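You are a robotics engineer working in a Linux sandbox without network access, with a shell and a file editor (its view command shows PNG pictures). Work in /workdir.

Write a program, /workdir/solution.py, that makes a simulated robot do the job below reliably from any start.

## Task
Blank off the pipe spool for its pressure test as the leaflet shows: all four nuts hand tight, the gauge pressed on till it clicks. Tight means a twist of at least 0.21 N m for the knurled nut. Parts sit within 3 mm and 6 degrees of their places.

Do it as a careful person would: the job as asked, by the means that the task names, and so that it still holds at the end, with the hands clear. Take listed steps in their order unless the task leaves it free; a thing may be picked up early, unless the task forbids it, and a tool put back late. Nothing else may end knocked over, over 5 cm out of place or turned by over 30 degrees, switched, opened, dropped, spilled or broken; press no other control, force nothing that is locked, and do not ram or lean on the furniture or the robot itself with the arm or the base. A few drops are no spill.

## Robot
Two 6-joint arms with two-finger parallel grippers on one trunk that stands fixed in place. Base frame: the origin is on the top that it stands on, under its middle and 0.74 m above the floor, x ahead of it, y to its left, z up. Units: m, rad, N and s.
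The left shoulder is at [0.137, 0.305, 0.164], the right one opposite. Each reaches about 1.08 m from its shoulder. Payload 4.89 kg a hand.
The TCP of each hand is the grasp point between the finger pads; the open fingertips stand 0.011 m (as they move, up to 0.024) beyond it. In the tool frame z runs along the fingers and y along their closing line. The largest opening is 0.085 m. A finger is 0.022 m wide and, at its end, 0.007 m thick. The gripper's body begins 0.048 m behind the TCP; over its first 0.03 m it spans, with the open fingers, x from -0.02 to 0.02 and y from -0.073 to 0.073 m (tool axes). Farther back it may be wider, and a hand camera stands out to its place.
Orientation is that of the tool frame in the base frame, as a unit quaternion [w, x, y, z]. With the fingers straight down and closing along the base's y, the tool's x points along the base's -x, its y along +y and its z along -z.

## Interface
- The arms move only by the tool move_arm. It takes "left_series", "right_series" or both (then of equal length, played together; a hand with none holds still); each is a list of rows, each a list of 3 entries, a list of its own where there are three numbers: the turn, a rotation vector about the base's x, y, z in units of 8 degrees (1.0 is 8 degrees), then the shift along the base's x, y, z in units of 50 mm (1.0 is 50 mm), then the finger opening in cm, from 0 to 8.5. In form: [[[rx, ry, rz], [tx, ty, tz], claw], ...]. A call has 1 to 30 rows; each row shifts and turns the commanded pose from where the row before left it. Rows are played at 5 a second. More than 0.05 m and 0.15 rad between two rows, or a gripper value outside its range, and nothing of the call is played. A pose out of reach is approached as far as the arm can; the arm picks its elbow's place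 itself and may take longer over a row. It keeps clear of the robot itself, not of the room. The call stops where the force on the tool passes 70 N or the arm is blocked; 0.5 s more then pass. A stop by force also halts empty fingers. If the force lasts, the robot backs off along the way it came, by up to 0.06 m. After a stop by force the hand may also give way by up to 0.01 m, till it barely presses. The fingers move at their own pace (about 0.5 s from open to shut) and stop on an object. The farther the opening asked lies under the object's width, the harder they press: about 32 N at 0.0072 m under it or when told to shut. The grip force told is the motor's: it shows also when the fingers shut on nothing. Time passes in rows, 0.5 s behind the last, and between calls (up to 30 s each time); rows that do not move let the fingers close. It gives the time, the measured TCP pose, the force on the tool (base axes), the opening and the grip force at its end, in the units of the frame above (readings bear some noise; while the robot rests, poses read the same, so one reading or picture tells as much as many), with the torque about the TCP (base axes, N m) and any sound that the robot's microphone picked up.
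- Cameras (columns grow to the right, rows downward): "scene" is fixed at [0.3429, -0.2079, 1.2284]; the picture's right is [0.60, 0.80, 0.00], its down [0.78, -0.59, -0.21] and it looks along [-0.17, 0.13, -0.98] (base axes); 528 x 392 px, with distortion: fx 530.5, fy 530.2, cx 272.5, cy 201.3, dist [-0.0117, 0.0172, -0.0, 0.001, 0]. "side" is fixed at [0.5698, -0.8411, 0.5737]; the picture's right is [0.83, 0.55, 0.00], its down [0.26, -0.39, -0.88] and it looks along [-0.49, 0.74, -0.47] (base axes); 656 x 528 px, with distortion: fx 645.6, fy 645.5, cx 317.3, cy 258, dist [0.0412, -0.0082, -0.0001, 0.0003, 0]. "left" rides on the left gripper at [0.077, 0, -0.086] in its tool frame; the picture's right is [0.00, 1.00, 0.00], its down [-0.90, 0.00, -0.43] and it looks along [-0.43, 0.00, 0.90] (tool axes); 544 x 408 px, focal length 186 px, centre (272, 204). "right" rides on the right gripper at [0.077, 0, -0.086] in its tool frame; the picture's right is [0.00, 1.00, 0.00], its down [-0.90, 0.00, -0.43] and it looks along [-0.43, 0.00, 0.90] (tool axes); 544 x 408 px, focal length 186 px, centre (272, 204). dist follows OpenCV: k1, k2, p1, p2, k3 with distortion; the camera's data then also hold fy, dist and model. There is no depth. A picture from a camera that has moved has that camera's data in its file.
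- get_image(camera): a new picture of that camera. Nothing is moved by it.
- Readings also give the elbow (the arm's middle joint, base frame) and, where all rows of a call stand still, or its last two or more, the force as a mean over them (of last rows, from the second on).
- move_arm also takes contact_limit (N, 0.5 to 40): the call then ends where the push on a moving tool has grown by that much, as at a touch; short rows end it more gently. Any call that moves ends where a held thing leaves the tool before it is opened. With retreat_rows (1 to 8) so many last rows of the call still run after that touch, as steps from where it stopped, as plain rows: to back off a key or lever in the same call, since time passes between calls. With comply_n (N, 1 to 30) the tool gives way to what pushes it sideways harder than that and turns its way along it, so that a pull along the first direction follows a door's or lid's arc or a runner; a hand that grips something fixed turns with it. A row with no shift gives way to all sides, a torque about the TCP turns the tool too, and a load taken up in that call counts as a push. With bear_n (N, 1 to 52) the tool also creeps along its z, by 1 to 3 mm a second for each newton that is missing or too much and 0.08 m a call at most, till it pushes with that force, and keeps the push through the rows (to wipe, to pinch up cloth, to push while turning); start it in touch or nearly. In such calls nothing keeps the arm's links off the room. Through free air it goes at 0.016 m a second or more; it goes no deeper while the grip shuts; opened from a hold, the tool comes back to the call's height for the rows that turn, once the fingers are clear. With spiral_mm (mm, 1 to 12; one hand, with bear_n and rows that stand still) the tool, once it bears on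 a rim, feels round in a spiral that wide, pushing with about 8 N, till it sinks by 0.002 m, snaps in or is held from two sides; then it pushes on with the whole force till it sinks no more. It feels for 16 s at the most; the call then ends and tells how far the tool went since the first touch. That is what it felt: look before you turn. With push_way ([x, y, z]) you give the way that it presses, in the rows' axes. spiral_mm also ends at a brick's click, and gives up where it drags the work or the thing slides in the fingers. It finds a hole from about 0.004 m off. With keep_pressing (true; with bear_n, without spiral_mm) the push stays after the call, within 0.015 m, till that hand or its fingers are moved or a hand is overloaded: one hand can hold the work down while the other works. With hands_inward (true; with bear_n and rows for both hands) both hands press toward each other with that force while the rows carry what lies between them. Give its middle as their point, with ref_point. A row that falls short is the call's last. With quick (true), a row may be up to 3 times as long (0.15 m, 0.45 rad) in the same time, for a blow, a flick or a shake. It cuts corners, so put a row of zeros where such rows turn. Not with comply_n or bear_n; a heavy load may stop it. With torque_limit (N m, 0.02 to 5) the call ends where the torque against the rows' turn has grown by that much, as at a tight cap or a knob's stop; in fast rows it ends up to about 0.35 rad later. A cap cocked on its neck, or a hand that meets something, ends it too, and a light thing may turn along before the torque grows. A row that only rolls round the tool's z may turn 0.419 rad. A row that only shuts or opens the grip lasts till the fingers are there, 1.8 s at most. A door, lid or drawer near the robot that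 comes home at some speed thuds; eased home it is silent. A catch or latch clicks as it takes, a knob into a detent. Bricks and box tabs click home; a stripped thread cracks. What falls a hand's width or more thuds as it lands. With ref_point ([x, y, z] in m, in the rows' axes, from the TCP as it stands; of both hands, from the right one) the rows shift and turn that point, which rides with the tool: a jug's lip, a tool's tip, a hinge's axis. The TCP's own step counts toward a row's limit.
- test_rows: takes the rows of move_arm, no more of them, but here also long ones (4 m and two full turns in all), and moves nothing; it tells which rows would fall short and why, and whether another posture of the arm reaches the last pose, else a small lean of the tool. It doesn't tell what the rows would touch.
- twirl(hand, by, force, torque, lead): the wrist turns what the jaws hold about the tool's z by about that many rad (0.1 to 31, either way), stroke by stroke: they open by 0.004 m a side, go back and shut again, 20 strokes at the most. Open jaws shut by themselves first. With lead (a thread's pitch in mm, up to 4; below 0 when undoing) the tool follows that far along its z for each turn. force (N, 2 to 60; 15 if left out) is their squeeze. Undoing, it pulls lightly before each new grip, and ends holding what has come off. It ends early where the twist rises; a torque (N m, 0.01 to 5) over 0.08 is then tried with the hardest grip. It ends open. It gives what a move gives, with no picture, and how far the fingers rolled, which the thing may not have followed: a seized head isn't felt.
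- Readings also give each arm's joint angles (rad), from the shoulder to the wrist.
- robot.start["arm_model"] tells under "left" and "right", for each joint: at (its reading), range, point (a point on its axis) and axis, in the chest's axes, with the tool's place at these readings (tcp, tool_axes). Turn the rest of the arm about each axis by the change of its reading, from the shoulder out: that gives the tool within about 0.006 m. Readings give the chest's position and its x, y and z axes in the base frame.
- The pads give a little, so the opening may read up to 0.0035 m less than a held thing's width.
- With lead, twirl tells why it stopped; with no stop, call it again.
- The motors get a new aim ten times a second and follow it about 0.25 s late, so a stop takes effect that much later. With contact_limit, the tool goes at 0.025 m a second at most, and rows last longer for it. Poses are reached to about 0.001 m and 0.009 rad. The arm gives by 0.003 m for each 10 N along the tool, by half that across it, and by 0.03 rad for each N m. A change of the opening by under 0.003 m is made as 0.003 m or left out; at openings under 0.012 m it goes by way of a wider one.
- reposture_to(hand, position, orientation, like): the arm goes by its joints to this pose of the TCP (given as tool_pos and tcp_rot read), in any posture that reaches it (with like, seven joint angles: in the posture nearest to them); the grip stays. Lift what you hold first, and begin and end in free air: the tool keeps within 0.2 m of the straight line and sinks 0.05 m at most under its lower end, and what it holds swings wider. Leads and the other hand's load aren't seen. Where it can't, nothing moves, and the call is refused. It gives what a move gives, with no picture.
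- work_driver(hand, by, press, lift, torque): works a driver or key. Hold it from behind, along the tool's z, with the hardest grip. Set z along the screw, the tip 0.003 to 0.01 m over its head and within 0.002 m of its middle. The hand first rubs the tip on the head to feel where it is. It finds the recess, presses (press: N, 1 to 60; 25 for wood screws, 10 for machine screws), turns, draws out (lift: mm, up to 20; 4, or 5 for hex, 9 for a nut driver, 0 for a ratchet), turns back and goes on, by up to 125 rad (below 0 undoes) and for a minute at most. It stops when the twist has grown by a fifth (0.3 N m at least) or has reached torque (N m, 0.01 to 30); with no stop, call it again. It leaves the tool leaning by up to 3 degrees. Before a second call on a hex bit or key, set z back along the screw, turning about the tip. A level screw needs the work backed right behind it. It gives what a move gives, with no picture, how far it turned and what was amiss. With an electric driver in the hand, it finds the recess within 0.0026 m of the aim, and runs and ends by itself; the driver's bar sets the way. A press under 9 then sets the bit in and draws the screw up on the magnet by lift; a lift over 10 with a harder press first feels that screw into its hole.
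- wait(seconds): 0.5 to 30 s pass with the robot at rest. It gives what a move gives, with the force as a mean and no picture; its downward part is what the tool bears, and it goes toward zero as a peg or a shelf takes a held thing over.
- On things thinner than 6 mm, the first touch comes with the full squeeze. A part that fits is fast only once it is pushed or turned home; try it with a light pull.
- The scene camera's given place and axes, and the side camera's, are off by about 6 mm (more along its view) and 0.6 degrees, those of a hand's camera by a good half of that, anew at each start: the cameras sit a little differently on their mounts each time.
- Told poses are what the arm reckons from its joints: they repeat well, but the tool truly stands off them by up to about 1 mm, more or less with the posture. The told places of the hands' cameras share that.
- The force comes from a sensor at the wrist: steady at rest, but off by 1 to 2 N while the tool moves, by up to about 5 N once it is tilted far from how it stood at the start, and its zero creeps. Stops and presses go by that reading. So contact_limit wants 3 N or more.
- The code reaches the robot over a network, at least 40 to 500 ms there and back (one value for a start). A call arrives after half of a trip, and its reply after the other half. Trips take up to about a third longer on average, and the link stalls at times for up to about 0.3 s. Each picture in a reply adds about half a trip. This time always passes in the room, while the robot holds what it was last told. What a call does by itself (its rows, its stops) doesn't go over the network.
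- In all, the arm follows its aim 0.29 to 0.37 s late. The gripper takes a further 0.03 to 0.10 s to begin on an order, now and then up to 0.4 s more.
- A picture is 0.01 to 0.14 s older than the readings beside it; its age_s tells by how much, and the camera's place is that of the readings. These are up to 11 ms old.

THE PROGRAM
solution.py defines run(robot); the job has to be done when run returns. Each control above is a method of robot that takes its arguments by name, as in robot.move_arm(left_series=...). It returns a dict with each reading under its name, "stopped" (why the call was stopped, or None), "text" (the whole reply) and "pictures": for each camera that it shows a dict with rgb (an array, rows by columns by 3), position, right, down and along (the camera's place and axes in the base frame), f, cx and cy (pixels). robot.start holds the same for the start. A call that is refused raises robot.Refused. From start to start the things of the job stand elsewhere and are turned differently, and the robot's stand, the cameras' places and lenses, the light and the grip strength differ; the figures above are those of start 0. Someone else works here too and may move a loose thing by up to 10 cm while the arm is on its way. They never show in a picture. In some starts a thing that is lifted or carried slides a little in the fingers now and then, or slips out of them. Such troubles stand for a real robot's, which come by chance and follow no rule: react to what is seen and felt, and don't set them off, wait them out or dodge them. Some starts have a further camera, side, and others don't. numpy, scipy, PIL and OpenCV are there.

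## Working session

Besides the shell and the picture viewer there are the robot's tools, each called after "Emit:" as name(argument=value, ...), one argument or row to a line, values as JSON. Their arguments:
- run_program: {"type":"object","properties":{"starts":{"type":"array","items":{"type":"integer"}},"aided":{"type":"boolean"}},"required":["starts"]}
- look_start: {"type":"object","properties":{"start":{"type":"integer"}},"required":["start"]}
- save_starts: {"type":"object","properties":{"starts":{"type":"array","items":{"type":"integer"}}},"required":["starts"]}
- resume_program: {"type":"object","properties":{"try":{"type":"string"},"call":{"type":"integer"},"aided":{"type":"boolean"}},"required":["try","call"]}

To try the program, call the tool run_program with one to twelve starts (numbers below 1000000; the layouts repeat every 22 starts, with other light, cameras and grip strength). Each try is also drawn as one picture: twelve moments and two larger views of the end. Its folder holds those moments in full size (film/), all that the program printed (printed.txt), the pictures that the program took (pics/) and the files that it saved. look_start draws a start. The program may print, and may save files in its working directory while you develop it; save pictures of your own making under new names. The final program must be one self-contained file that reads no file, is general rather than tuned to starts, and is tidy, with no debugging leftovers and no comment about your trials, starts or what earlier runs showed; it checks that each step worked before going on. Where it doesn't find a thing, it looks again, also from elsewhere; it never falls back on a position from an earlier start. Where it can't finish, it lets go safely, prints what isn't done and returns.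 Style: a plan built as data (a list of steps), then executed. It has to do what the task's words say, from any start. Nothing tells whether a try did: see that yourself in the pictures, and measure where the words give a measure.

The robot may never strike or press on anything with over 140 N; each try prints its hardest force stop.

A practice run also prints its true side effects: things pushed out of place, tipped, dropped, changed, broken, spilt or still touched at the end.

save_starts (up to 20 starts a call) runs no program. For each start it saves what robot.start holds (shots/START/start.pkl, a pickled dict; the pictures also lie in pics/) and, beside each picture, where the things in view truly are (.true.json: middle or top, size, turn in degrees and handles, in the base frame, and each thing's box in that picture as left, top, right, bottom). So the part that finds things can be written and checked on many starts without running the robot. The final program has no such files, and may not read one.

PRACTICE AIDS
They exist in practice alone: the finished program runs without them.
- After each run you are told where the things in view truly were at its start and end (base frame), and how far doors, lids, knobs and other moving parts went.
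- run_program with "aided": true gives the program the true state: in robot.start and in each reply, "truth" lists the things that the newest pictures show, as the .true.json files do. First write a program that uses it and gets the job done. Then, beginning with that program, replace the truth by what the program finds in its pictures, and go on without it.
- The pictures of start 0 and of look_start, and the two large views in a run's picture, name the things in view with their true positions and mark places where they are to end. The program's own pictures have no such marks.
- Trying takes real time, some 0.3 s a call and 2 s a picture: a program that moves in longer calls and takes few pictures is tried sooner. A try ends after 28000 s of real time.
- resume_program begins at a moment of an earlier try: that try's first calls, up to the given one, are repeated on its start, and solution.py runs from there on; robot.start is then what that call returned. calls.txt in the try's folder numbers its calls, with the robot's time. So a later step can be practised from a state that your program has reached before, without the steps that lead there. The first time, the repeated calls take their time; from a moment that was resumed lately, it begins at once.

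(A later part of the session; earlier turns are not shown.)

```bash
cd /workdir && ls && cat mk.sh && wc -l src/*.py && cat src/d_job.py
```

```text
ba0.py
ba1.py
cal.py
cal.txt
data.py
e.py
ed.py
help0.py
kin0.py
lab.py
lens.pkl
lib0.py
mk.sh
montage.py
o.txt
off.pkl
pics
runs
shots
slides.py
solution.py
src
src_old
start0
t_hand.py
t_survey.py
v
vis0.py
#!/bin/sh
cd /workdir/src && cat a_head.py b_shapes.py b_vision.py c_arm.py d_job.py "$@" > ../solution.py && python -c "import ast;ast.parse(open('../solution.py').read())" && wc -l ../solution.py
   53 src/a_head.py
  167 src/b_shapes.py
  289 src/b_vision.py
  279 src/c_arm.py
  601 src/d_job.py
  170 src/x_aided.py
   64 src/x_dev.py
   48 src/x_drop.py
   11 src/x_t1.py
 1682 total


# ---------------------------------------------------------------- the job

@dataclass(eq=False)
class Kind:
    """What is known of a kind of part: how to find it, how to hold it, how it goes on."""
    shape: Shape
    count: int
    rests: list             # sets of poses in which it may lie, the likely ones first
    proof: float            # the least score that shows it
    width: float = 0.0      # between the pads
    opening: float = 0.0
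    squeeze: float = 0.0
    depth: float = 0.0      # its middle lies this far beyond the TCP
    aside: float = 0.0      # and this far along the closing line
    seat: float = 0.0       # the height of its foot when it has been put on
    entry: float = 0.0      # how far it slips over the studs or the nipple to get there
    slack: float = 0.006    # if it stays higher than that by this much, it is caught
    push: float = 4.0
    period: float = 0.0     # the turn after which it fits again; 0 if it fits any way round
    slant: float = 0.1      # how far the hand may lean to put it on


def round_by(step):
    return range(0, 360, step)


GASKETS = Kind(GASKET, 1, [resting(GASKET, (0.0015, 0.0095, 0.0175)),
                           resting(GASKET, (0.011, 0.018), (12,), round_by(45))], 0.2,
               width=0.0205, opening=0.034, squeeze=0.015, depth=0.0205, aside=0.0335,
               seat=0.0815, entry=0.004, slack=0.005, slant=0.3)
COVERS = Kind(COVER, 1, [resting(COVER, (0.021,), (0,), range(0, 90, 15)),
                         resting(COVER, (0.026, 0.031), (8,), round_by(60), range(0, 90, 30))], 0.12,
              width=0.024, opening=0.046, squeeze=0.0, depth=0.017,
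              seat=0.084, entry=0.031, push=8.0, period=TAU / 4, slant=0.3)
WASHERS = Kind(WASHER, 4, [resting(WASHER, (0.0025, 0.0105, 0.0205)),
                           resting(WASHER, (0.008, 0.016), (22,), round_by(45))
                           + resting(WASHER, (0.021,), (45,), round_by(45))], 0.3,
               width=0.0295, opening=0.042, squeeze=0.022, depth=0.0195, seat=0.0965, entry=0.0185, slant=0.45)
NUTS = Kind(NUT, 4, [resting(NUT, (0.017, 0.025)),
                     resting(NUT, (0.007, 0.015), (180,)) + resting(NUT, (0.015, 0.023), (64, 90), round_by(30))
                     + resting(NUT, (0.021,), (25, 155), round_by(45))], 0.12,
            width=0.0295, opening=0.041, squeeze=0.022, depth=0.015, seat=0.1116, entry=0.005, slack=0.003)
GAUGES = Kind(GAUGE, 1, [resting(GAUGE, (0.0785,), (0,), round_by(90)),
                         resting(GAUGE, (0.0705, 0.0785), (0,), round_by(20)),
                         resting(GAUGE, (0.014, 0.022, 0.034), (90,), round_by(20), round_by(90))], 0.13,
              width=0.0625, opening=WIDE_OPEN, squeeze=0.0, depth=0.0065,
              seat=0.116, entry=0.014, push=9.0, period=TAU)
PEGS = Kind(PEG, 4, [resting(PEG, (0.016,))], 0.14)
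KINDS = {kind.shape: kind for kind in (GAUGES, COVERS, GASKETS, NUTS, WASHERS, PEGS)}

CENTRE = np.zeros(3)
BOARD = 0.008                           # the thickness of the board that the parts lie on
PITCH_RANGE = np.radians([-30, 65])     # of the hand about its closing line; positive lifts the camera
FEELERS = [(0, 0), (0, 0), (1.6, 0), (-1.6, 0), (0, 1.6), (0, -1.6), (3.2, 0), (-3.2, 0)]   # mm, tool axes
THREAD_LEAD = 0.0015 / TAU
NUT_HOME = 0.1015                       # the height of a nut's foot on its washer
TIGHT, AMPLY_TIGHT = 0.21, 0.32         # N m


def pitch_cost(pitch):
    return 2 * (pitch / PITCH_RANGE[int(pitch > 0)]) ** 2


def setting_down(twist):
    """For a thing held with this twist: cost and pitch of the best way to stand it, or else lay it, down."""
    return min((3 * abs(rest) + pitch_cost(pitch), pitch)
               for rest in (0.0, -TAU / 4, TAU / 4, TAU / 2) for pitch in [wrap(rest - twist)]
               if PITCH_RANGE[0] <= pitch <= PITCH_RANGE[1])


def pitched(yaw, pitch):
    return Pose(CENTRE, yaw, pitch * heading(yaw + TAU / 4))


class Job:
    """What is known of the bench, and the steps that change it."""

    def __init__(self, robot):
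        self.robot = robot
        self.arm, self.other = sorted((Arm(robot, side) for side in ("left", "right")),
                                      key=lambda arm: -abs(arm.pose.pos[1]))
        self.nipple = np.zeros(4)       # evidence of the side nipple on each side of the spool
        self.loose = []                 # things on the bench, as last seen
        self.fitted = []                # things on the spool, in the spool's frame
        self.held = None                # the thing in the fingers, in the tool frame
        self.surveys = {}               # the latest views of each area
        self.phantoms = []              # places where a close look showed nothing
        self.missed = []                # grips that failed
        self.sides = {}                 # the side of the bench on which each kind was seen
        self.retrying = False

    # What stands where

    def on_spool(self, thing):
        return thing.carried(self.arm.spool.pos, self.arm.spool.rot)

    def fixed(self):
        return [self.arm.spool, *map(self.on_spool, self.fitted)] if self.arm.spool else []

    def posts(self, but=None):
        return [post for thing in self.fixed() + self.loose if thing is not but for post in thing.posts()]

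    def known(self, kind):
        return [thing for thing in self.loose if thing.shape is kind.shape]

    def missing(self, kind):
        return kind.count - sum(thing.shape is kind.shape for thing in self.fitted)

    def fitted_at(self, kind, place):
        return next((thing for thing in self.fitted if thing.shape is kind.shape and apart(thing.pos, place) < 0.01), None)

    def posts_round(self, place):
        """The obstacles that stand higher than this place, apart from those right on it."""
        return [post for post in self.posts() if post[3] > place[2] + 0.004 and apart(post, place) > 0.01]

    # Getting about

    def choose(self, options, claw, posts):
        """Of these pairs of pose and cost, the cheapest and least cramped that the arm can get to."""
        rated = []
        for pose, cost in options:
            gaps = self.arm.gaps([pose.shifted(z * UP) for z in (0.0, 0.02, 0.05)], claw, posts)
            if gaps.min() > -0.001:
                rated.append((cost + crowding(gaps) + 0.05 * abs(pose.yaw - self.arm.aim.yaw), pose))
        for _, pose in sorted(rated, key=lambda pair: pair[0])[:12]:
            if self.arm.route(pose, claw, self.posts()):
                return pose
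        raise Trouble("there is no room for the hand")

    def look_from(self, options, claw=WIDE_OPEN):
        self.arm.travel(self.choose(options, claw, self.posts()), claw, self.posts())
        return self.arm.look()

    def take_up(self, side):
        """Work on this side of the bench (+1 left, -1 right) with the arm from the other one."""
        if side == -self.arm.works_on:
            self.arm.leave()
            self.arm, self.other = self.other, self.arm
            self.arm.enter()
        self.find_spool()

    def get_ready(self):
        for arm in (self.other, self.arm):
            arm.move(arm.aim.at(0.42))
        self.other.leave()
        self.arm.enter()

    # Looking

    def find_spool(self):
        """Find the spool, and learn from views round it how the camera sits on its mount."""
        arm = self.arm
        if arm.spool:
            return
        again = self.retrying
        views = [self.look_from([(Pose(np.array([LANE_X, 0.0, 0.33]), yaw), 0.0)
                                 for yaw in ((-2.0, 2.0) if again else (0.0,))])]
        rough = [self.other.spool] if self.other.spool else search(
            resting(SPOOL, (SPOOL.middle,), (0,), range(-40, 45, 10)), views,
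            np.array([0.0, -0.2, 0.0]), np.array([0.3, 0.2, 0.0]), tries=6)
        if not rough or rough[0].score < 0.1:
            raise Trouble("the spool is not in view")
        spool = replace(rough[0], pos=at_height(rough[0].pos, 0.0), rot=spin(UP * rough[0].yaw),
                        shape=SPOOL if self.missing(COVERS) else COVERED_SPOOL)
        yaws = arm.yaws(spool.pos)
        for index, yaw in enumerate(np.linspace(yaws[0] + 0.1, yaws[-1] - 0.1, 5)):
            views.append(self.look_from([
                (Pose(at_height(spool.pos, z) + ahead * heading(yaw), yaw), 10 * z + 5 * ahead)
                for z in ((0.23, 0.26) if (index + again) % 2 else (0.17, 0.2, 0.24))
                for ahead in (-0.01, 0.01, 0.03, 0.05)]))
        lens, spool = calibrate(spool, views)
        if spool.score < 0.2:
            raise Trouble("the views of the spool do not agree")
        arm.lens, arm.spool = lens, replace(spool, shape=SPOOL)

    def scan(self, views, middle, half, wanted):
        """Note the things that the views show in this area; the wanted kind is sought in all its poses."""
        fresh = []
        for kind in KINDS.values():
            others = self.fixed() + [thing for thing in self.loose if thing.shape not in (kind.shape, PEG)]
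            screened = [view.behind(others) for view in views]
            expected = self.missing(kind) - sum(apart(thing.middle, middle) > np.hypot(*half[:2])
                                                for thing in self.known(kind))
            found = []
            for rests in kind.rests if kind is wanted else kind.rests[:1]:
                if sum(thing.score > 2 * kind.proof for thing in found) < max(expected, kind is wanted):
                    found += search(rests, screened, middle - half, middle + half, 2 + 4 * expected + len(rests) // 4)
            found = [thing for thing in distinct(sorted(found, key=lambda thing: -thing.score))
                     if thing.score > kind.proof
                     and all(np.linalg.norm(thing.middle - other.middle) > 0.012 for other in others + self.phantoms)]
            kept = distinct(found + self.known(kind))[:self.missing(kind)]
            self.loose = [thing for thing in self.loose if thing.shape is not kind.shape] + kept
            fresh += [thing for thing in kept if thing in found]
        return fresh

    def survey(self, side, wanted, again=False):
        """Look over one side of the bench, or (side 0) over the top of the spool, from two places."""
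        self.take_up(side)
        spool = self.arm.spool
        if side:
            middle, half = np.array([spool.pos[0], side * 0.21, 0.0]), np.array([0.235, 0.235, 0.0])
        else:
            middle = at_height(spool.pos, (SPOOL if self.missing(COVERS) else COVERED_SPOOL).middle)
            half = np.array([0.06, 0.06, 0.0])
        shifts = (-0.07, 0.07) if again else (0.0, 0.0)
        turns = sorted((0.0, TAU / 2), key=lambda turn: abs(wrap(turn - self.arm.aim.yaw)))
        views = [self.look_from([(Pose(at_height(middle, z) + (0.0, shift, 0.0), yaw), 10 * z + 3 * abs(wrap(yaw - turn)))
                                 for z in (0.22, 0.26) for yaw in self.arm.yaws(middle, turn, TAU / 12)])
                 for turn, shift in zip(turns, shifts)]
        self.surveys[side] = views
        self.nipple += sum(side_nipple(spool, view) for view in views)
        for thing in self.scan(views, middle, half, wanted):
            self.sides.setdefault(thing.shape, side)

    def areas(self, kind=None):
        """The areas in the order in which to search them, twice over."""
        side = self.arm.works_on
        side = self.sides.get(kind and kind.shape) or (-side if [*self.surveys] == [side] else side)
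        return 2 * [side, 0, -side]

    def find(self, kind):
        """A loose thing of this kind; the bench is searched when some are not accounted for."""
        for lap, side in enumerate(self.areas(kind)):
            if len(self.known(kind)) >= (self.missing(kind) if lap < 3 else 1):
                break
            self.survey(side, kind, again=lap >= 3)
        if not self.known(kind):
            raise Trouble(f"no loose {kind.shape.name} is in view")
        thing = min(self.known(kind), key=lambda thing: apart(thing.middle, self.arm.spool.pos))
        self.take_up(np.sign(thing.middle[1]) if abs(thing.middle[1]) > 0.06 and thing.pos[2] < 0.06 else 0)
        return thing

    def vantages(self, thing, height, asides, yaw):
        """Poses from which to look at the thing; those that turn the hand or hide the thing cost more."""
        posts = self.posts(but=thing)
        for turn, aside in product(self.arm.yaws(thing.middle, yaw, 0.35), asides):
            pose = Pose(at_height(thing.middle + aside * heading(turn + TAU / 4), height), turn)
            sight = np.linspace(pose.pos + pose.rot @ (0.077, 0.0, -0.086), thing.middle + 0.02 * UP, 15)
            yield pose, 0.3 * abs(turn - yaw) + 4 * float(ramp(clearance(sight, posts).min(), 0.012, -0.005))

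    def close_up(self, kind, thing):
        """The thing as two near views show it."""
        for _ in range(3):
            yaw = min(self.grips(kind, thing), key=lambda pair: pair[1] + 0.05 * abs(pair[0].yaw - self.arm.aim.yaw)
                      + crowding(self.arm.gaps([pair[0]], kind.opening, self.posts(but=thing))))[0].yaw
            top = thing.hull()[:, 2].max()
            hover = max(top + 0.045, thing.middle[2] + 0.075)
            views = [self.look_from(self.vantages(thing, height, asides, yaw), max(kind.opening, 0.06))
                     for height, asides in ((max(hover + 0.04, 0.19), (-0.05, 0.05)), (hover, (0.0,)))]
            self.loose.remove(thing)
            level = 0.0 if thing.hull()[:, 2].min() < 0.06 else thing.hull()[:, 2].min()
            seen = [one for one in self.scan(views, at_height(thing.middle, level), np.array([0.04, 0.04, 0.0]), kind)
                    if one.shape is kind.shape and rate(one, views[1:])[0] > 0.5 * kind.proof]
            if not seen:
                self.phantoms = self.phantoms[-3:] + [thing] * (thing.score < 1.5 * kind.proof)
                raise Trouble(f"the {kind.shape.name} is not where it was")
            thing, before = min(seen, key=lambda one: apart(one.middle, thing.middle)), thing
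            if apart(thing.middle, before.middle) < 0.015:
                break
        return thing

    # Picking up

    def grips(self, kind, thing):
        """Poses, with their costs, in which the fingers close level and square to the thing's axis."""
        lowest = thing.hull()[:, 2].min()
< truncated lines 310-338 >
...      arm.travel(hover, kind.opening, self.posts())
        arm.move(hover, claw=kind.opening)
        arm.settle(hover)
        self.missed.append(grip)
        self.loose.remove(thing)
        if arm.feel(grip.pos[2], 5.0):
            if arm.pose.pos[2] > grip.pos[2] + 0.004:
                raise Trouble(f"the hand met something on its way down to the {kind.shape.name}")
            arm.move(arm.aim.at(arm.pose.pos[2] + 0.001))
        arm.grip(kind.squeeze)
        if arm.gap < (0.02 if kind is GAUGES else kind.width - 0.004) or arm.gap > kind.width + 0.005:
            raise Trouble(f"the fingers did not get the {kind.shape.name}")
        rot = arm.pose.rot
        held = thing.carried(-rot.T @ arm.pose.pos, rot.T)
        self.hold(held.moved((0.0, np.sign(held.middle[1]) * kind.aside - held.middle[1], 0.0)))
        arm.lift(others)

    def hold(self, thing):
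        self.held = thing
        self.arm.load = NO_LOAD if thing is None else thing.hull()[::2]

    def holding(self):
        return self.held is not None and self.arm.gap > max(KINDS[self.held.shape].squeeze, 0.01) + 0.0025

    def twist(self):
        """How far the held thing's axis is turned, about the closing line, from the tool's."""
        return float(np.arctan2(-self.held.axis[0], -self.held.axis[2]))

    def watch_held(self):
        """See how the held thing sits in the fingers now."""
        pos, rot = self.arm.pose.pos, self.arm.pose.rot
        seen = in_fingers(self.held.carried(pos, rot), self.arm.look(), self.arm.pose)
        if not self.holding():
            raise Trouble(f"the {seen.shape.name} has left the fingers")
        if seen.score > 0.08:
            self.hold(seen.carried(-rot.T @ pos, rot.T))

    def let_go(self):
        """Open the fingers and rise clear."""
        kind = KINDS[self.held.shape] if self.held else None
        self.hold(None)
        self.arm.grip(kind.opening if kind else min(max(self.arm.gap + 0.008, self.arm.claw), WIDE_OPEN))
        self.arm.move(self.arm.aim.at(max(self.arm.aim.pos[2] + 0.05, LEVELS[0])))

    # Putting down

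    def free_sites(self, radius):
        """Places on the bench that the latest views show as flat and bare."""
        posts = self.posts()
        patch = np.array([point for point in lattice((-radius, -radius), (radius, radius), 0.002)
                          if np.hypot(*point[:2]) < radius]) + UP * BOARD / 2
        views = self.surveys.get(self.arm.works_on, [])
        sites = lattice((0.0, -0.33), (0.26, 0.33), 0.02)
        roughness = np.full(len(sites), np.inf)
        for view in views:
            pixels, free = view.behind(self.fixed()).locate(patch, sites)
            rough = np.sort(np.linalg.norm(sample(view.ridges, pixels, 2), axis=-1), axis=1)[:, -len(patch) // 25:]
            roughness = np.where(free.all(1), np.minimum(roughness, rough.mean(1)), roughness)
        roughness[clearance(sites + 0.003 * UP, posts + [(0.0, 0.0, 0.0, 0.0, 0.0)]) < 0.0035] = np.inf
        return [(sites[index], roughness[index]) for index in np.argsort(roughness)[:40] if roughness[index] < 0.5]

    def put_aside(self):
        """Set the held thing down on a free spot of the bench, as nearly upright as the hand can turn it."""
        arm, held, kind = self.arm, self.held, KINDS[self.held.shape]
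        pitch = setting_down(self.twist())[1]
        options = []
        for site, roughness in self.free_sites(held.shape.radius + 0.008):
            for yaw in arm.yaws(site, 0.0, 0.5):
                pose = pitched(yaw, pitch)
                there = held.carried(CENTRE, pose.rot)
                pose.pos = at_height(site - there.middle, BOARD + 0.004 - there.hull()[:, 2].min())
                options.append((pose, 5 * roughness))
        pose = self.choose(options, kind.opening, self.posts())
        arm.travel(pose.shifted(0.02 * UP), arm.claw, self.posts())
        if not arm.feel(pose.pos[2] - BOARD - 0.01, kind.push):
            raise Trouble("the bench did not take the part")
        self.loose.append(replace(held.carried(arm.pose.pos, arm.pose.rot), score=1.0))
        self.let_go()

    # Putting on

    def placings(self, kind, goal):
        """Poses, with their costs, that bring the held thing to the goal."""
        twist = self.twist() if abs(self.twist()) > 0.07 else 0.0
        first = goal.yaw - self.held.carried(CENTRE, pitched(0.0, -twist).rot).yaw if kind.period else 0.0
        for yaw in self.arm.yaws(goal.pos, first, kind.period or 0.13):
            pose = pitched(yaw, -twist)
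            outward = (goal.pos - self.arm.spool.pos) @ heading(yaw)      # best seen against the cover
            yield pose.shifted(goal.pos - pose.rot @ self.held.pos), 10 * outward

    def seat(self, kind, goal):
        """Lower the held thing over the studs or the nipple; where it catches, feel round for the way in."""
        arm = self.arm
        load, arm.load = arm.load, NO_LOAD
        pose = self.choose(self.placings(kind, goal), kind.opening, self.posts_round(goal.pos))
        arm.load = load
        above = max(kind.entry, 0.118 - goal.pos[2]) + 0.007
        arm.travel(pose.shifted(UP * (above + 0.004)), arm.claw, self.posts())
        for x, y in FEELERS:
            self.watch_held()
            if abs(self.twist()) > kind.slant:
                break
            pose = min(self.placings(kind, goal), key=lambda pair: abs(pair[0].yaw - pose.yaw))[0]
            arm.settle(pose.shifted(pose.rot @ (x / 1000, y / 1000, 0.0) + UP * above))
            arm.feel(pose.pos[2] - 0.005, kind.push)
            if not self.holding():
                raise Trouble(f"the {kind.shape.name} has left the fingers")
            if arm.pose.pos[2] < pose.pos[2] + kind.slack:
                return
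            arm.move(arm.aim.at(max(arm.pose.pos[2] + 0.004, pose.pos[2] + above)))
        raise Trouble(f"the {kind.shape.name} does not go on")

    def shows(self, goal):
        """Whether a look from above shows the thing at its place."""
        kind = KINDS[goal.shape]
        for asides in ((0.0,), (-0.04, 0.04)):
            height = goal.hull()[:, 2].max() + 0.08
            view = self.look_from(self.vantages(goal, height, asides, self.arm.aim.yaw), max(kind.opening, 0.06))
            seen = nudged(goal, view.behind([thing for thing in self.fixed() if thing.shape is NUT]), 0.003)
            if seen.score > 0.7 * kind.proof and apart(seen.middle, goal.middle) < 0.004 + 0.003 * (kind is GASKETS):
                return True
        return False

    def put_on(self, kind, place):
        """Fetch a part, stand it upright if it has tumbled, put it on the spool and see that it is there."""
        part = Thing(kind.shape, at_height(place, kind.seat))
        if not (self.retrying and self.shows(self.on_spool(part))):
            self.pick(kind)
            while abs(self.twist()) > kind.slant:
                self.put_aside()
                self.pick(kind)
            self.seat(kind, self.on_spool(part))
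            self.let_go()
            if not self.shows(self.on_spool(part)):
                raise Trouble(f"the {kind.shape.name} is not seen in its place")
        self.fitted.append(part)

    def still_on(self, kind, place):
        """The part at this place of the spool; if after a trouble it is not seen there, one is put on anew."""
        part = self.fitted_at(kind, place)
        if part and self.retrying and not self.shows(self.on_spool(part)):
            self.fitted.remove(part)
        if not self.fitted_at(kind, place):
            self.put_on(kind, place)
        return self.fitted_at(kind, place)

    def close_in(self, kind, pose):
        """Bring the open fingers down round a part that is on the spool."""
        hover = pose.shifted(UP * (kind.shape.radius + 0.025))
        self.arm.travel(hover, kind.opening, self.posts())
        self.arm.settle(hover)
        if self.arm.feel(pose.pos[2], 5.0):
            raise Trouble(f"the hand met something on its way down to the {kind.shape.name}")

    def press_home(self):
        """Push the gauge down till it clicks, and try it with a light pull."""
        arm, gauge = self.arm, self.on_spool(self.still_on(GAUGES, CENTRE))
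        pos = gauge.middle + UP * GAUGES.depth
        self.close_in(GAUGES, self.choose([(Pose(pos, yaw), 0.0) for yaw in arm.yaws(pos, gauge.yaw, TAU / 2)],
                                          GAUGES.opening, [post for post in self.posts() if post[3] < 0.14]))
        arm.grip(GAUGES.squeeze)
        if abs(arm.gap - GAUGES.width) > 0.004:
            raise Trouble("the gauge is not between the fingers")
        tare = arm.force[2]
        while "heard" not in arm.text and arm.force[2] < tare + 40 and arm.aim.pos[2] > pos[2] - 0.025:
            arm.play([arm.aim.shifted(-0.003 * UP)] * 2)
        arm.move(arm.aim.at(arm.pose.pos[2] - 0.001))
        fast = arm.feel(arm.pose.pos[2] + 0.006, 6.0)
        self.let_go()
        if not fast:
            raise Trouble("the gauge has not clicked home")

    def face_spool(self):
        """Turn the spool's frame so that its x points away from the side nipple, as the dial is to."""
        for lap, side in enumerate(self.areas()):
            if np.sort(self.nipple)[-1] > 3 * np.sort(self.nipple)[-2] + 0.2:
                turn = spin(UP * (self.nipple.argmax() + 2) * TAU / 4)
                self.nipple = np.roll(self.nipple, 2 - self.nipple.argmax())
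                self.fitted = [thing.carried(CENTRE, turn.T) for thing in self.fitted]
                for arm in (self.arm, self.other):
                    arm.spool = arm.spool and replace(arm.spool, rot=arm.spool.rot @ turn)
                return
            self.survey(side, None, again=lap >= 3)
        raise Trouble("the spool's side nipple is not in view")

    # Turning the nuts

    def reach_nut(self, nut):
        """Bring the open fingers round a nut, at the start of their longest free turn; tell where that ends."""
        arm, pos = self.arm, self.on_spool(nut).middle + UP * NUTS.depth
        yaws, posts = arm.yaws(pos, 0.0, 0.1), self.posts_round(at_height(pos, NUT_HOME))
        free = [arm.gaps([Pose(at_height(pos, 0.133), yaw)], NUTS.opening, posts).min() > 0.003 for yaw in yaws]
        span = max((list(run) for clear, run in groupby(zip(free, yaws), lambda pair: pair[0]) if clear),
                   key=len, default=[])
        while len(span) > 8:
            top, bottom = Pose(pos, span[-1][1]), Pose(pos, span[0][1])
            if not arm.route(top, NUTS.opening, self.posts()):
                span = span[:-2]
            elif not arm.reaches([top.at(LEVELS[0]), top, bottom]):
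                span = span[2:]
            else:
                self.close_in(NUTS, top)
                return bottom.yaw
        raise Trouble("there is no room to turn the nut")

    def regrip(self, pose, claw):
        """Open, turn the hand back to this pose and close on the nut."""
        arm = self.arm
        back = arm.aim.steps_to(pose, swing=0.41)
        arm.play([arm.aim, *back, pose, pose], [NUTS.opening] * (len(back) + 2) + [claw])
        if abs(arm.gap - NUTS.width) > 0.003:
            raise Trouble("the nut is not between the fingers")

    def run_down(self, place):
        """Spin a nut down its stud, stroke by stroke, until it meets the washer."""
        arm, nut = self.arm, self.still_on(NUTS, place)
        end = self.reach_nut(nut)
        top, turned, stalls = arm.aim, 0.0, 0
        while turned < 60 and stalls < 2:
            self.regrip(top.at(self.on_spool(nut).middle[2] + NUTS.depth), 0.025)
            bottom = replace(arm.aim.shifted(-UP * THREAD_LEAD * (top.yaw - end)), yaw=end)
            stop = arm.play(arm.aim.steps_to(bottom, swing=0.41), torque_limit=0.1)
            stroke = top.yaw - arm.pose.yaw
            turned += stroke
            nut.pos = at_height(nut.pos, max(nut.pos[2] - THREAD_LEAD * stroke, NUT_HOME))
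            stalls = stalls + 1 + (nut.pos[2] < NUT_HOME + 0.002) if stop else 0
        self.let_go()
        if not stalls or nut.pos[2] > NUT_HOME + 0.003:
            raise Trouble("the nut does not run down to its washer")

    def tighten(self, place):
        """Turn a nut on with the hardest grip, in small steps, measuring the twist."""
        arm, nut = self.arm, self.still_on(NUTS, place)
        end = self.reach_nut(nut)
        top, tare, twists = arm.aim, arm.torque[2], [0.0]
        for _ in range(3):
            self.regrip(top, 0.0)
            while arm.aim.yaw > max(end, top.yaw - 1.0) and sorted(twists)[-2:][0] < AMPLY_TIGHT:
                arm.play([replace(arm.aim, yaw=arm.aim.yaw - 0.06)] * 2)
                twists.append(arm.torque[2] - tare)
            if max(twists) > AMPLY_TIGHT:
                break
        self.let_go()
        if max(twists) < TIGHT + 0.03:
            raise Trouble(f"the nut took a twist of only {max(twists):.2f} N m")

    # When things go wrong

    def recover(self):
        """Put down what is still held, and get the hand clear."""
        if self.holding():
            self.arm.move(self.arm.aim.at(max(self.arm.aim.pos[2] + 0.04, LEVELS[0])))
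            self.put_aside()
        else:
            self.let_go()

    def stand_clear(self):
        if self.holding():
            self.arm.feel(0.0, 4.0)
        self.let_go()
        self.arm.move(self.arm.aim.at(0.32), claw=WIDE_OPEN)


# ---------------------------------------------------------------- the plan

STUDS = list(enumerate(BOLT_CIRCLE, 1))
PLAN = [
    ("get the arms ready", Job.get_ready),
    ("find the spool", Job.find_spool),
    ("lay the gasket on", Job.put_on, GASKETS, CENTRE),
    ("put the cover on", Job.put_on, COVERS, CENTRE),
    *((f"put washer {number} on", Job.put_on, WASHERS, stud) for number, stud in STUDS),
    *(step for number, stud in STUDS for step in ((f"put nut {number} on", Job.put_on, NUTS, stud),
                                                  (f"run nut {number} down", Job.run_down, stud))),
    *((f"tighten nut {number}", Job.tighten, stud) for number, stud in STUDS),
    ("see which way the gauge is to face", Job.face_spool),
    ("set the gauge on", Job.put_on, GAUGES, CENTRE),
    ("press the gauge home", Job.press_home),
]
ATTEMPTS = 7


def attempt(job, title, action, *details):
    """Do one action; tell whether it worked."""
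    try:
        action(job, *details)
        return True
    except (Trouble, job.robot.Refused) as trouble:
        print(f"{title}: {trouble}")
        return False


def run(robot):
    job = Job(robot)
    left = list(PLAN)
    failures = 0
    while left and failures < ATTEMPTS:
        job.retrying = failures > 0
        if attempt(job, *left[0]):
            left, failures = left[1:], 0
        else:
            failures += 1
            attempt(job, "get clear", Job.recover)
    attempt(job, "stand clear", Job.stand_clear)
    print("Not done: " + "; ".join(step[0] for step in left) if left else "Done.")
```

```bash
cd /workdir && cat src/a_head.py src/c_arm.py src/x_dev.py
```

```text
"""Blank off a pipe spool: gasket, cover, four washers, four nuts, gauge.

Everything is found with the hand cameras.  Units: m, rad, N; base frame.
"""
from copy import copy
from dataclasses import dataclass, field, replace
from itertools import groupby, product

import cv2
import numpy as np
from scipy.ndimage import maximum_filter
from scipy.spatial.transform import Rotation

UP = np.array([0.0, 0.0, 1.0])
TAU = 2 * np.pi


class Trouble(Exception):
    """A step did not turn out as it should."""


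def spin(vector):
    return Rotation.from_rotvec(vector).as_matrix()


def turn_between(first, second):
    return Rotation.from_matrix(second @ first.T).as_rotvec()


def tipping(axis):
    """The shortest turn that takes the vertical to this axis."""
    about = np.cross(UP, axis)
    size = np.linalg.norm(about)
    return about * (np.arctan2(size, axis[2]) / size if size > 1e-9 else 0.0)


def heading(angle):
    return np.array([np.cos(angle), np.sin(angle), 0.0])


def wrap(angle, period=TAU):
    return (angle + period / 2) % period - period / 2


def at_height(point, z):
    return np.array([point[0], point[1], z])


def apart(first, second):
    """Distance seen from above."""
    return float(np.hypot(first[0] - second[0], first[1] - second[1]))




# ---------------------------------------------------------------- the arms

FINGERS_DOWN = np.diag([-1.0, 1.0, -1.0])
WIDE_OPEN = 0.085
WRIST_RANGE = 2.85
LANE_X, LANE_Y = 0.17, 0.2                # over this lane the hand may turn any way
BAY_X, BAY_FLARE = (-0.05, 0.27), 0.35    # the hand keeps to this funnel where it can
LEVELS = (0.17, 0.205, 0.24, 0.3)         # heights at which the hand travels
NO_LOAD = np.zeros((0, 3))

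# The bench and the robot's own trunk as upright obstacles: x, y, radius, top, lean (x for each metre up).
FIXTURES = [(0.0, 0.0, 9.0, -0.001, 0.0), (0.06, -0.42, 0.088, 0.25, 0.0), (0.06, 0.42, 0.088, 0.25, 0.0),
            (0.019, 0.0, 0.022, 0.75, -0.194), (0.0, 0.0, 0.05, 0.06, 0.0), (0.0, 0.0, 0.032, 0.097, 0.0),
            (0.05, 0.0, 0.029, 0.097, 0.0), (-0.07, 0.0, 0.035, 0.11, 0.0)]


def finger_reach(gap):
    """How far the fingertips stand beyond the TCP at this opening."""
    return np.sqrt(0.0575 ** 2 - (0.037 - (WIDE_OPEN - gap) / 2) ** 2) - 0.033


def hand_balls(gap):
    """The hand as balls in the tool frame: x, y, z, radius."""
    tip = finger_reach(gap)
    balls = [(0.082, 0.0, -0.098, 0.028), (0.05, 0.0, -0.11, 0.025), (0.0, 0.0, -0.25, 0.06)]
    balls += [(0.0, 0.0, z, 0.043) for z in (-0.10, -0.14, -0.19)]
    for side in (-1, 1):
        for back, radius in ((0.004, 0.004), (0.012, 0.0045), (0.022, 0.006)):
            balls += [(x, side * (gap / 2 + radius), tip - back, radius)
                      for x in (radius - 0.011, 0.0, 0.011 - radius)]
        balls += [(0.0, side * (gap / 2 + 0.012), tip - 0.036, 0.013),
                  (0.0, side * (gap / 2 + 0.018), tip - 0.055, 0.017),
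                  (0.0, side * (gap / 4 + 0.033), -0.066, 0.02)]
    return np.array(balls)


def clearance(points, posts):
    """The distance of each point from the nearest obstacle."""
    x, y, z = np.moveaxis(points, -1, 0)[..., None]
    px, py, radius, top, lean = np.array(FIXTURES + list(posts)).T
    beside, above = np.hypot(x - px - lean * z, y - py) - radius, z - top
    return np.where((beside > 0) & (above > 0), np.hypot(beside, above), np.maximum(beside, above)).min(axis=-1)


def crowding(gaps):
    """A cost that grows as distances shrink."""
    return float(np.exp(-np.maximum(gaps, -0.03) / 0.005).sum())


@dataclass
class Pose:
    """A pose of the TCP; the yaw is not wrapped, so it also tells the wrist's winding."""
    pos: np.ndarray
    yaw: float
    lean: np.ndarray = field(default_factory=lambda: np.zeros(3))

    @property
    def rot(self):
        return spin(self.lean) @ spin(UP * self.yaw) @ FINGERS_DOWN

    def shifted(self, by):
        return replace(self, pos=self.pos + by)

    def at(self, z):
        return replace(self, pos=at_height(self.pos, z))

    def steps_to(self, goal, stride=0.045, swing=0.135):
        turn = abs(goal.yaw - self.yaw) + np.linalg.norm(goal.lean - self.lean)
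        count = int(np.ceil(max(np.linalg.norm(goal.pos - self.pos) / stride, turn / swing, 1e-6)))
        return [Pose(self.pos + (goal.pos - self.pos) * t, self.yaw + (goal.yaw - self.yaw) * t,
                     self.lean + (goal.lean - self.lean) * t)
                for t in np.arange(1, count + 1) / count]


class Arm:
    """One arm: its readings and its moves."""

    JOINTS = [0, 1, 3, 4, 5, 6]

    def __init__(self, robot, side):
        self.robot, self.side = robot, side
        model = robot.start["arm_model"][side]
        chest = np.array(robot.start["chest position"])
        self.zero = np.array(model["at"])[self.JOINTS]
        self.pivots = np.array(model["point"])[self.JOINTS] + chest
        axes = np.array(model["axis"])[self.JOINTS]
        self.axes = axes / np.linalg.norm(axes, axis=1)[:, None]
        self.tool = np.array(model["tcp"]) + chest, np.array(model["tool_axes"]).T
        self.sense = np.sign(self.axes[0, 2])
        self.works_on = -int(np.sign(self.pivots[0, 1]))      # the far side of the bench: +1 left, -1 right
        self.lens = np.zeros(6)         # how its camera sits on the mount
        self.spool = None               # where this arm reckons the spool to be
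        self.load = NO_LOAD             # points of what it holds, in the tool frame
        self.claw = WIDE_OPEN
        self.read(robot.start)
        self.aim = self.pose

    def read(self, reply):
        def get(name):
            return np.array(reply[f"{self.side}_{name}"], float)

        self.text = reply["text"]
        self.joints = get("joint angles")[self.JOINTS]
        self.force, self.torque = get("ft_force"), get("ft_torque")
        self.gap = float(get("finger_gap"))
        rot = Rotation.from_quat(np.roll(get("tcp_rot"), -1)).as_matrix()
        self.pose = self.as_pose(get("tool_pos"), rot, self.joints)

    def look(self):
        picture = self.robot.get_image(camera=self.side)["pictures"][self.side]
        hand = hand_balls(self.gap)
        hand[:, :3] = self.pose.pos + hand[:, :3] @ self.pose.rot.T
        return View(picture, self.lens, hand)

    # Geometry

    def as_pose(self, pos, rot, joints):
        lean = tipping(-rot[:, 2])
        level = spin(-lean) @ rot @ FINGERS_DOWN
        wound = self.sense * (joints[0] - joints[5])
        return Pose(pos, wound + wrap(np.arctan2(level[1, 0], level[0, 0]) - wound), lean)

    def pose_at(self, joints):
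        rot, shift = np.eye(3), np.zeros(3)
        for pivot, axis, change in zip(self.pivots, self.axes, joints - self.zero):
            step = spin(axis * change)
            shift, rot = shift + rot @ (pivot - step @ pivot), rot @ step
        return self.as_pose(rot @ self.tool[0] + shift, rot @ self.tool[1], joints)

    def bearing(self, pos):
        """The way that the arm points when its wrist is over this place."""
        way = pos[:2] - self.pivots[0, :2]
        return np.arctan2(way[1], way[0]) - self.sense * np.arcsin(min(1, 0.134 / np.hypot(*way)))

    def yaws(self, pos, first=0.0, step=0.13):
        """Of the yaws that lie whole steps from the first, those that the wrist allows over this place."""
        low, high = self.bearing(pos) - WRIST_RANGE + 0.1, self.bearing(pos) + WRIST_RANGE - 0.1
        return np.arange(low + (first - low) % step, high, step)

    def wrist(self, pos, rot):
        """The middles of the three housings between the forearm and the hand."""
        last = pos - 0.242 * rot[:, 2]
        across = heading(self.bearing(last) + TAU / 4)
        outward = np.cross(rot[:, 2], across)
        second = last - 0.1 * outward / (np.linalg.norm(outward) + 1e-9)
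        return last, second, second - self.sense * 0.127 * across

    def gaps(self, poses, claw, posts):
        """For each part of the hand, its load and the wrist: the least free distance over these poses."""
        hand = hand_balls(claw)
        carried = np.vstack([hand[:, :3], self.load])
        sizes = np.concatenate([hand[:, 3], np.zeros(len(self.load)), [0.05] * 3])
        points = np.array([np.vstack([pose.pos + carried @ rot.T, *self.wrist(pose.pos, rot)])
                           for pose in poses for rot in [pose.rot]])
        inside = np.minimum(points[..., 0] - BAY_X[0], BAY_X[1] - points[..., 0]) + BAY_FLARE * points[..., 2] - sizes
        return np.minimum(clearance(points, posts) - sizes, np.maximum(inside + 0.01, 0.008 + 0.05 * inside)).min(0)

    def route(self, goal, claw, posts):
        """Up, across (straight or by the lane) and down: the legs, or None if no way is free."""
        def on_lane(pose):
            return replace(pose, pos=np.array([LANE_X, np.clip(pose.pos[1], -LANE_Y, LANE_Y), pose.pos[2]]))

        rated = []
        for level in LEVELS:
            first, last = self.aim.at(max(level, self.aim.pos[2])), goal.at(max(level, goal.pos[2]))
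            for legs in ([first, last], [first, on_lane(first), on_lane(last), last]):
                poses = [pose for a, b in zip(legs, legs[1:]) for pose in a.steps_to(b, 0.02, 0.25)]
                gaps = self.gaps(poses, max(claw, self.gap), posts)
                if gaps.min() > 0 and all(abs(pose.yaw - self.bearing(self.wrist(pose.pos, pose.rot)[0]))
                                          < WRIST_RANGE + 0.1 for pose in poses):
                    rated.append((crowding(gaps) + 0.02 * len(self.path([*legs, goal])), [*legs, goal]))
        return next((legs for _, legs in sorted(rated, key=lambda pair: pair[0])[:4] if self.reaches(legs)), None)

    # Moves

    def rows(self, poses, claws):
        return {self.side + "_series": [[(turn_between(a.rot, b.rot) / np.radians(8)).tolist(),
                                         ((b.pos - a.pos) / 0.05).tolist(), round(100 * float(claw), 3)]
                                        for a, b, claw in zip([self.aim, *poses], poses, claws)]}

    def path(self, goals, stride=0.045, swing=0.135):
        return [pose for a, b in zip([self.aim, *goals], goals) for pose in a.steps_to(b, stride, swing)]

    def reaches(self, goals):
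        poses = self.path(goals, 0.2, 0.9)[:30]
        return "fall short" not in self.robot.test_rows(**self.rows(poses, [self.claw] * len(poses)))["text"]

    def play(self, poses, claws=None, **guards):
        """Go through the poses; tell why the arm stopped early, if it did."""
        claws = [self.claw] * len(poses) if claws is None else claws
        for first in range(0, len(poses), 30):
            part = slice(first, first + 30)
            reply = self.robot.move_arm(**self.rows(poses[part], claws[part]), **guards)
            self.read(reply)
            start, self.aim, self.claw = self.aim, poses[part][-1], claws[part][-1]
            if reply["stopped"]:
                self.aim = self.stopped_at(start, self.aim)
                return reply["stopped"]
        return None

    def stopped_at(self, start, goal):
        """Where the aim is left when a straight move is cut short."""
        way = goal.pos - start.pos
        share = np.clip((self.pose.pos - start.pos) @ way / max(way @ way, 1e-12), 0, 1)
        pos = start.pos + share * way
        if np.linalg.norm(pos - self.pose.pos) > 0.003:
            return self.pose
        still = abs(goal.yaw - start.yaw) < 1e-6
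        return Pose(pos, goal.yaw if still else self.pose.yaw, start.lean + share * (goal.lean - start.lean))

    def move(self, *goals, claw=None):
        """Go through free air by straight legs; more slowly with a load."""
        poses = self.path(goals, 0.03 if len(self.load) else 0.045)
        stop = self.play(poses, None if claw is None else [claw] * len(poses))
        miss, twist = self.pose.pos - self.aim.pos, self.pose.yaw - self.aim.yaw
        tilt = self.pose.lean - self.aim.lean
        self.aim = Pose(self.aim.pos + miss - 0.7 * np.clip(miss, -0.0007, 0.0007),
                        self.aim.yaw + twist - 0.8 * np.clip(twist, -0.008, 0.008),
                        self.aim.lean + tilt - 0.8 * np.clip(tilt, -0.008, 0.008))
        if stop or np.linalg.norm(miss) > 0.012:
            raise Trouble(f"the {self.side} arm was held up: {stop or 'it fell short'}")

    def settle(self, goal):
        """Go to the goal, and take out most of what the arm then misses it by."""
        self.move(goal)
        for _ in range(2):
            miss = at_height(goal.pos - self.pose.pos, 0.0)
            if np.linalg.norm(miss) > 0.0007:
                self.move(self.aim.shifted(0.5 * miss))

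    def feel(self, height, limit):
        """Go straight up or down to this height, or until the hand touches; tell whether it did."""
        return bool(self.play(self.aim.steps_to(self.aim.at(height), 0.005), contact_limit=limit))

    def grip(self, claw):
        self.play([self.aim], [claw])

    def travel(self, goal, claw, posts):
        legs = self.route(goal, claw, posts)
        if legs is None:
            raise Trouble(f"the {self.side} arm finds no free way")
        if legs[0].pos[2] > self.aim.pos[2] + 0.01 and claw > self.claw:
            self.move(legs[0])
        self.move(*legs, claw=claw)

    def lift(self, posts):
        """Up to the lowest travelling height, slanting away from what stands close by."""
        def cost(legs):
            poses = legs[0].steps_to(legs[1], 0.015) + legs[1].steps_to(legs[2], 0.025)
            return crowding(self.gaps(poses[2:], self.gap, posts)) + 10 * apart(legs[0].pos, legs[1].pos)

        clear = self.aim.shifted(0.02 * UP)
        shifts = [np.zeros(3)] + [size * heading(angle) for size in (0.02, 0.04) for angle in np.arange(8) * TAU / 8]
        ways = sorted(([clear, aside, aside.at(max(aside.pos[2], LEVELS[0]))]
                       for shift in shifts for aside in [clear.shifted(shift + 0.04 * UP)]), key=cost)
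        self.move(*next((legs for legs in ways[:4] if self.reaches(legs)), [clear.at(ways[0][2].pos[2])]))

    def swing(self, *postures):
        """Go by the joints through upright postures (base, shoulder, elbow, roll)."""
        poses, joints = [self.aim], self.joints
        for base, shoulder, elbow, roll in postures:
            goal = np.array([base, shoulder, elbow, shoulder + elbow, np.pi / 2, roll])
            count = int(np.abs(goal - joints).max() / 0.055) + 1
            for t in np.arange(1, count + 1) / count:
                poses += poses[-1].steps_to(self.pose_at(joints + (goal - joints) * t), 0.049)
            joints = goal
        stop = self.play(poses[1:])
        if stop:
            raise Trouble(f"the {self.side} arm was held up: {stop}")

    def leave(self):
        """Swing out, high up, so that the shoulder leaves the bench to the other arm."""
        self.move(self.aim.at(max(self.aim.pos[2], 0.3)))
        self.swing((min(self.joints[0], 0.9), 0.0, 0.8, self.joints[5]), (-2.4, 0.0, 0.7, 0.0))

    def enter(self):
        self.swing((0.0, 0.0, 0.9, 0.0), (0.8, 0.0, 1.2, 0.8))


# ---- development logging (not part of the final program)
import pickle, time, traceback
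LOG=[]; T0=time.time(); STATE={'clock':0,'truth':None,'step':''}
def say(*x):
    open('say.txt','a').write(' '.join(map(str,['%4.0f/%4.0f'%(STATE['clock'],time.time()-T0),*[np.round(v,4) if isinstance(v,(float,np.ndarray)) else v for v in x]]))+'\n')
def ds(t): return '%s(%.4f %.4f %.4f t%.0f y%.0f s%.2f)'%(t.shape.name,*t.middle,np.degrees(t.tilt),np.degrees(t.yaw),t.score)
def truth_of(t):
    L=[u for u in STATE['truth'] or [] if t.shape.name in u['name']]
    if not L: return ''
    u=min(L,key=lambda u:np.linalg.norm(u['centre']-t.middle)); c={'gasket':.0015,'cover':.023,'washer':.0025,'nut':.012,'gauge':.051}.get(t.shape.name,0)
    return 'err %s true tilt %s yaw %s'%(np.round((t.pos+c*t.axis-u['centre'])*1000,1),u['tilt'],u['yaw'])
_read=Arm.read
def read(s,r):
    _read(s,r); STATE['clock']=r['clock']
    for l in s.text.split('\n'):
        if 'heard' in l: say('   ',l[:100])
Arm.read=read
def look(s):
    r=s.robot.get_image(camera=s.side); p=r['pictures'][s.side]; STATE['truth']=r.get('truth')
    hand=hand_balls(s.gap); hand[:,:3]=s.pose.pos+hand[:,:3]@s.pose.rot.T
    LOG.append(dict(tag=STATE['step'],side=s.side,cam={k:v for k,v in p.items() if k!='rgb'},sum=int(p['rgb'].astype(int).sum()),pos=s.pose.pos,rot=s.pose.rot,gap=s.gap,truth=STATE['truth'],lens=s.lens,
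        spool=s.spool and (s.spool.pos,s.spool.rot)))
    pickle.dump(LOG,open('log.pkl','wb'))
    return View(p,s.lens,hand)
Arm.look=look
def hook(cls,name,after):
    f=getattr(cls,name)
    def g(s,*a,**k):
        t=time.process_time(); r=f(s,*a,**k); after(s,r,time.process_time()-t,*a,**k); return r
    setattr(cls,name,g)
def pz(p): return '%s y%.2f l%.0f'%(np.round(p.pos,4),p.yaw,np.degrees(p.lean@heading(p.yaw+TAU/4)))
hook(Job,'scan',lambda s,r,dt,v,m,h,w:say('  scan #%d %.1fs'%(len(LOG)-1,dt),*[ds(t) for t in r]))
hook(Job,'close_up',lambda s,r,dt,*a:say('  close',ds(r),truth_of(r)))
hook(Job,'watch_held',lambda s,r,dt:say('  held #%d'%(len(LOG)-1),np.round(s.held.middle*1000,1),'tw %.0f s%.2f'%(np.degrees(s.twist()),s.held.score),truth_of(s.held.carried(s.arm.pose.pos,s.arm.pose.rot))))
hook(Arm,'feel',lambda s,r,dt,h,l:say('  feel',h,r,pz(s.pose),s.force))
hook(Arm,'grip',lambda s,r,dt,c:say('  grip',c,s.gap))
hook(Job,'shows',lambda s,r,dt,g:say('  shows #%d'%(len(LOG)-1),r,ds(STATE['nudged']),truth_of(g)))
hook(Job,'regrip',lambda s,r,dt,*a:None)
_nudged=nudged
def nudged(*a):
    STATE['nudged']=_nudged(*a); return STATE['nudged']
_cal=calibrate
def calibrate(*a):
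    r=_cal(*a); say('  calib',r[0]*1000,ds(r[1])); return r
_play=Arm.play
def play(s,poses,claws=None,**g):
    r=_play(s,poses,claws,**g)
    if 'torque_limit' in g: say('  stroke',pz(s.pose),s.force,s.torque[2],r and r[:60])
    elif STATE['step'].startswith('tighten') and len(poses)==2 and s.claw==0: say('  tw',s.pose.yaw,s.torque[2],s.force)
    elif STATE['step'].startswith('press') and len(poses)==2 and s.claw==0: say('  push',s.pose.pos[2],s.force)
    return r
Arm.play=play
_attempt=attempt
def attempt(job,title,action,*d):
    STATE['step']=title; say(title)
    def act(*a):
        try: action(*a)
        except Exception as e:
            say('!! '+repr(e)[:200],'@',[f.name for f in traceback.extract_tb(e.__traceback__) if f.name not in('g','act')],pz(job.arm.pose)); raise
    r=_attempt(job,title,act,*d)
    if title.startswith('see which'): say('  nipple',job.nipple)
    return r
```

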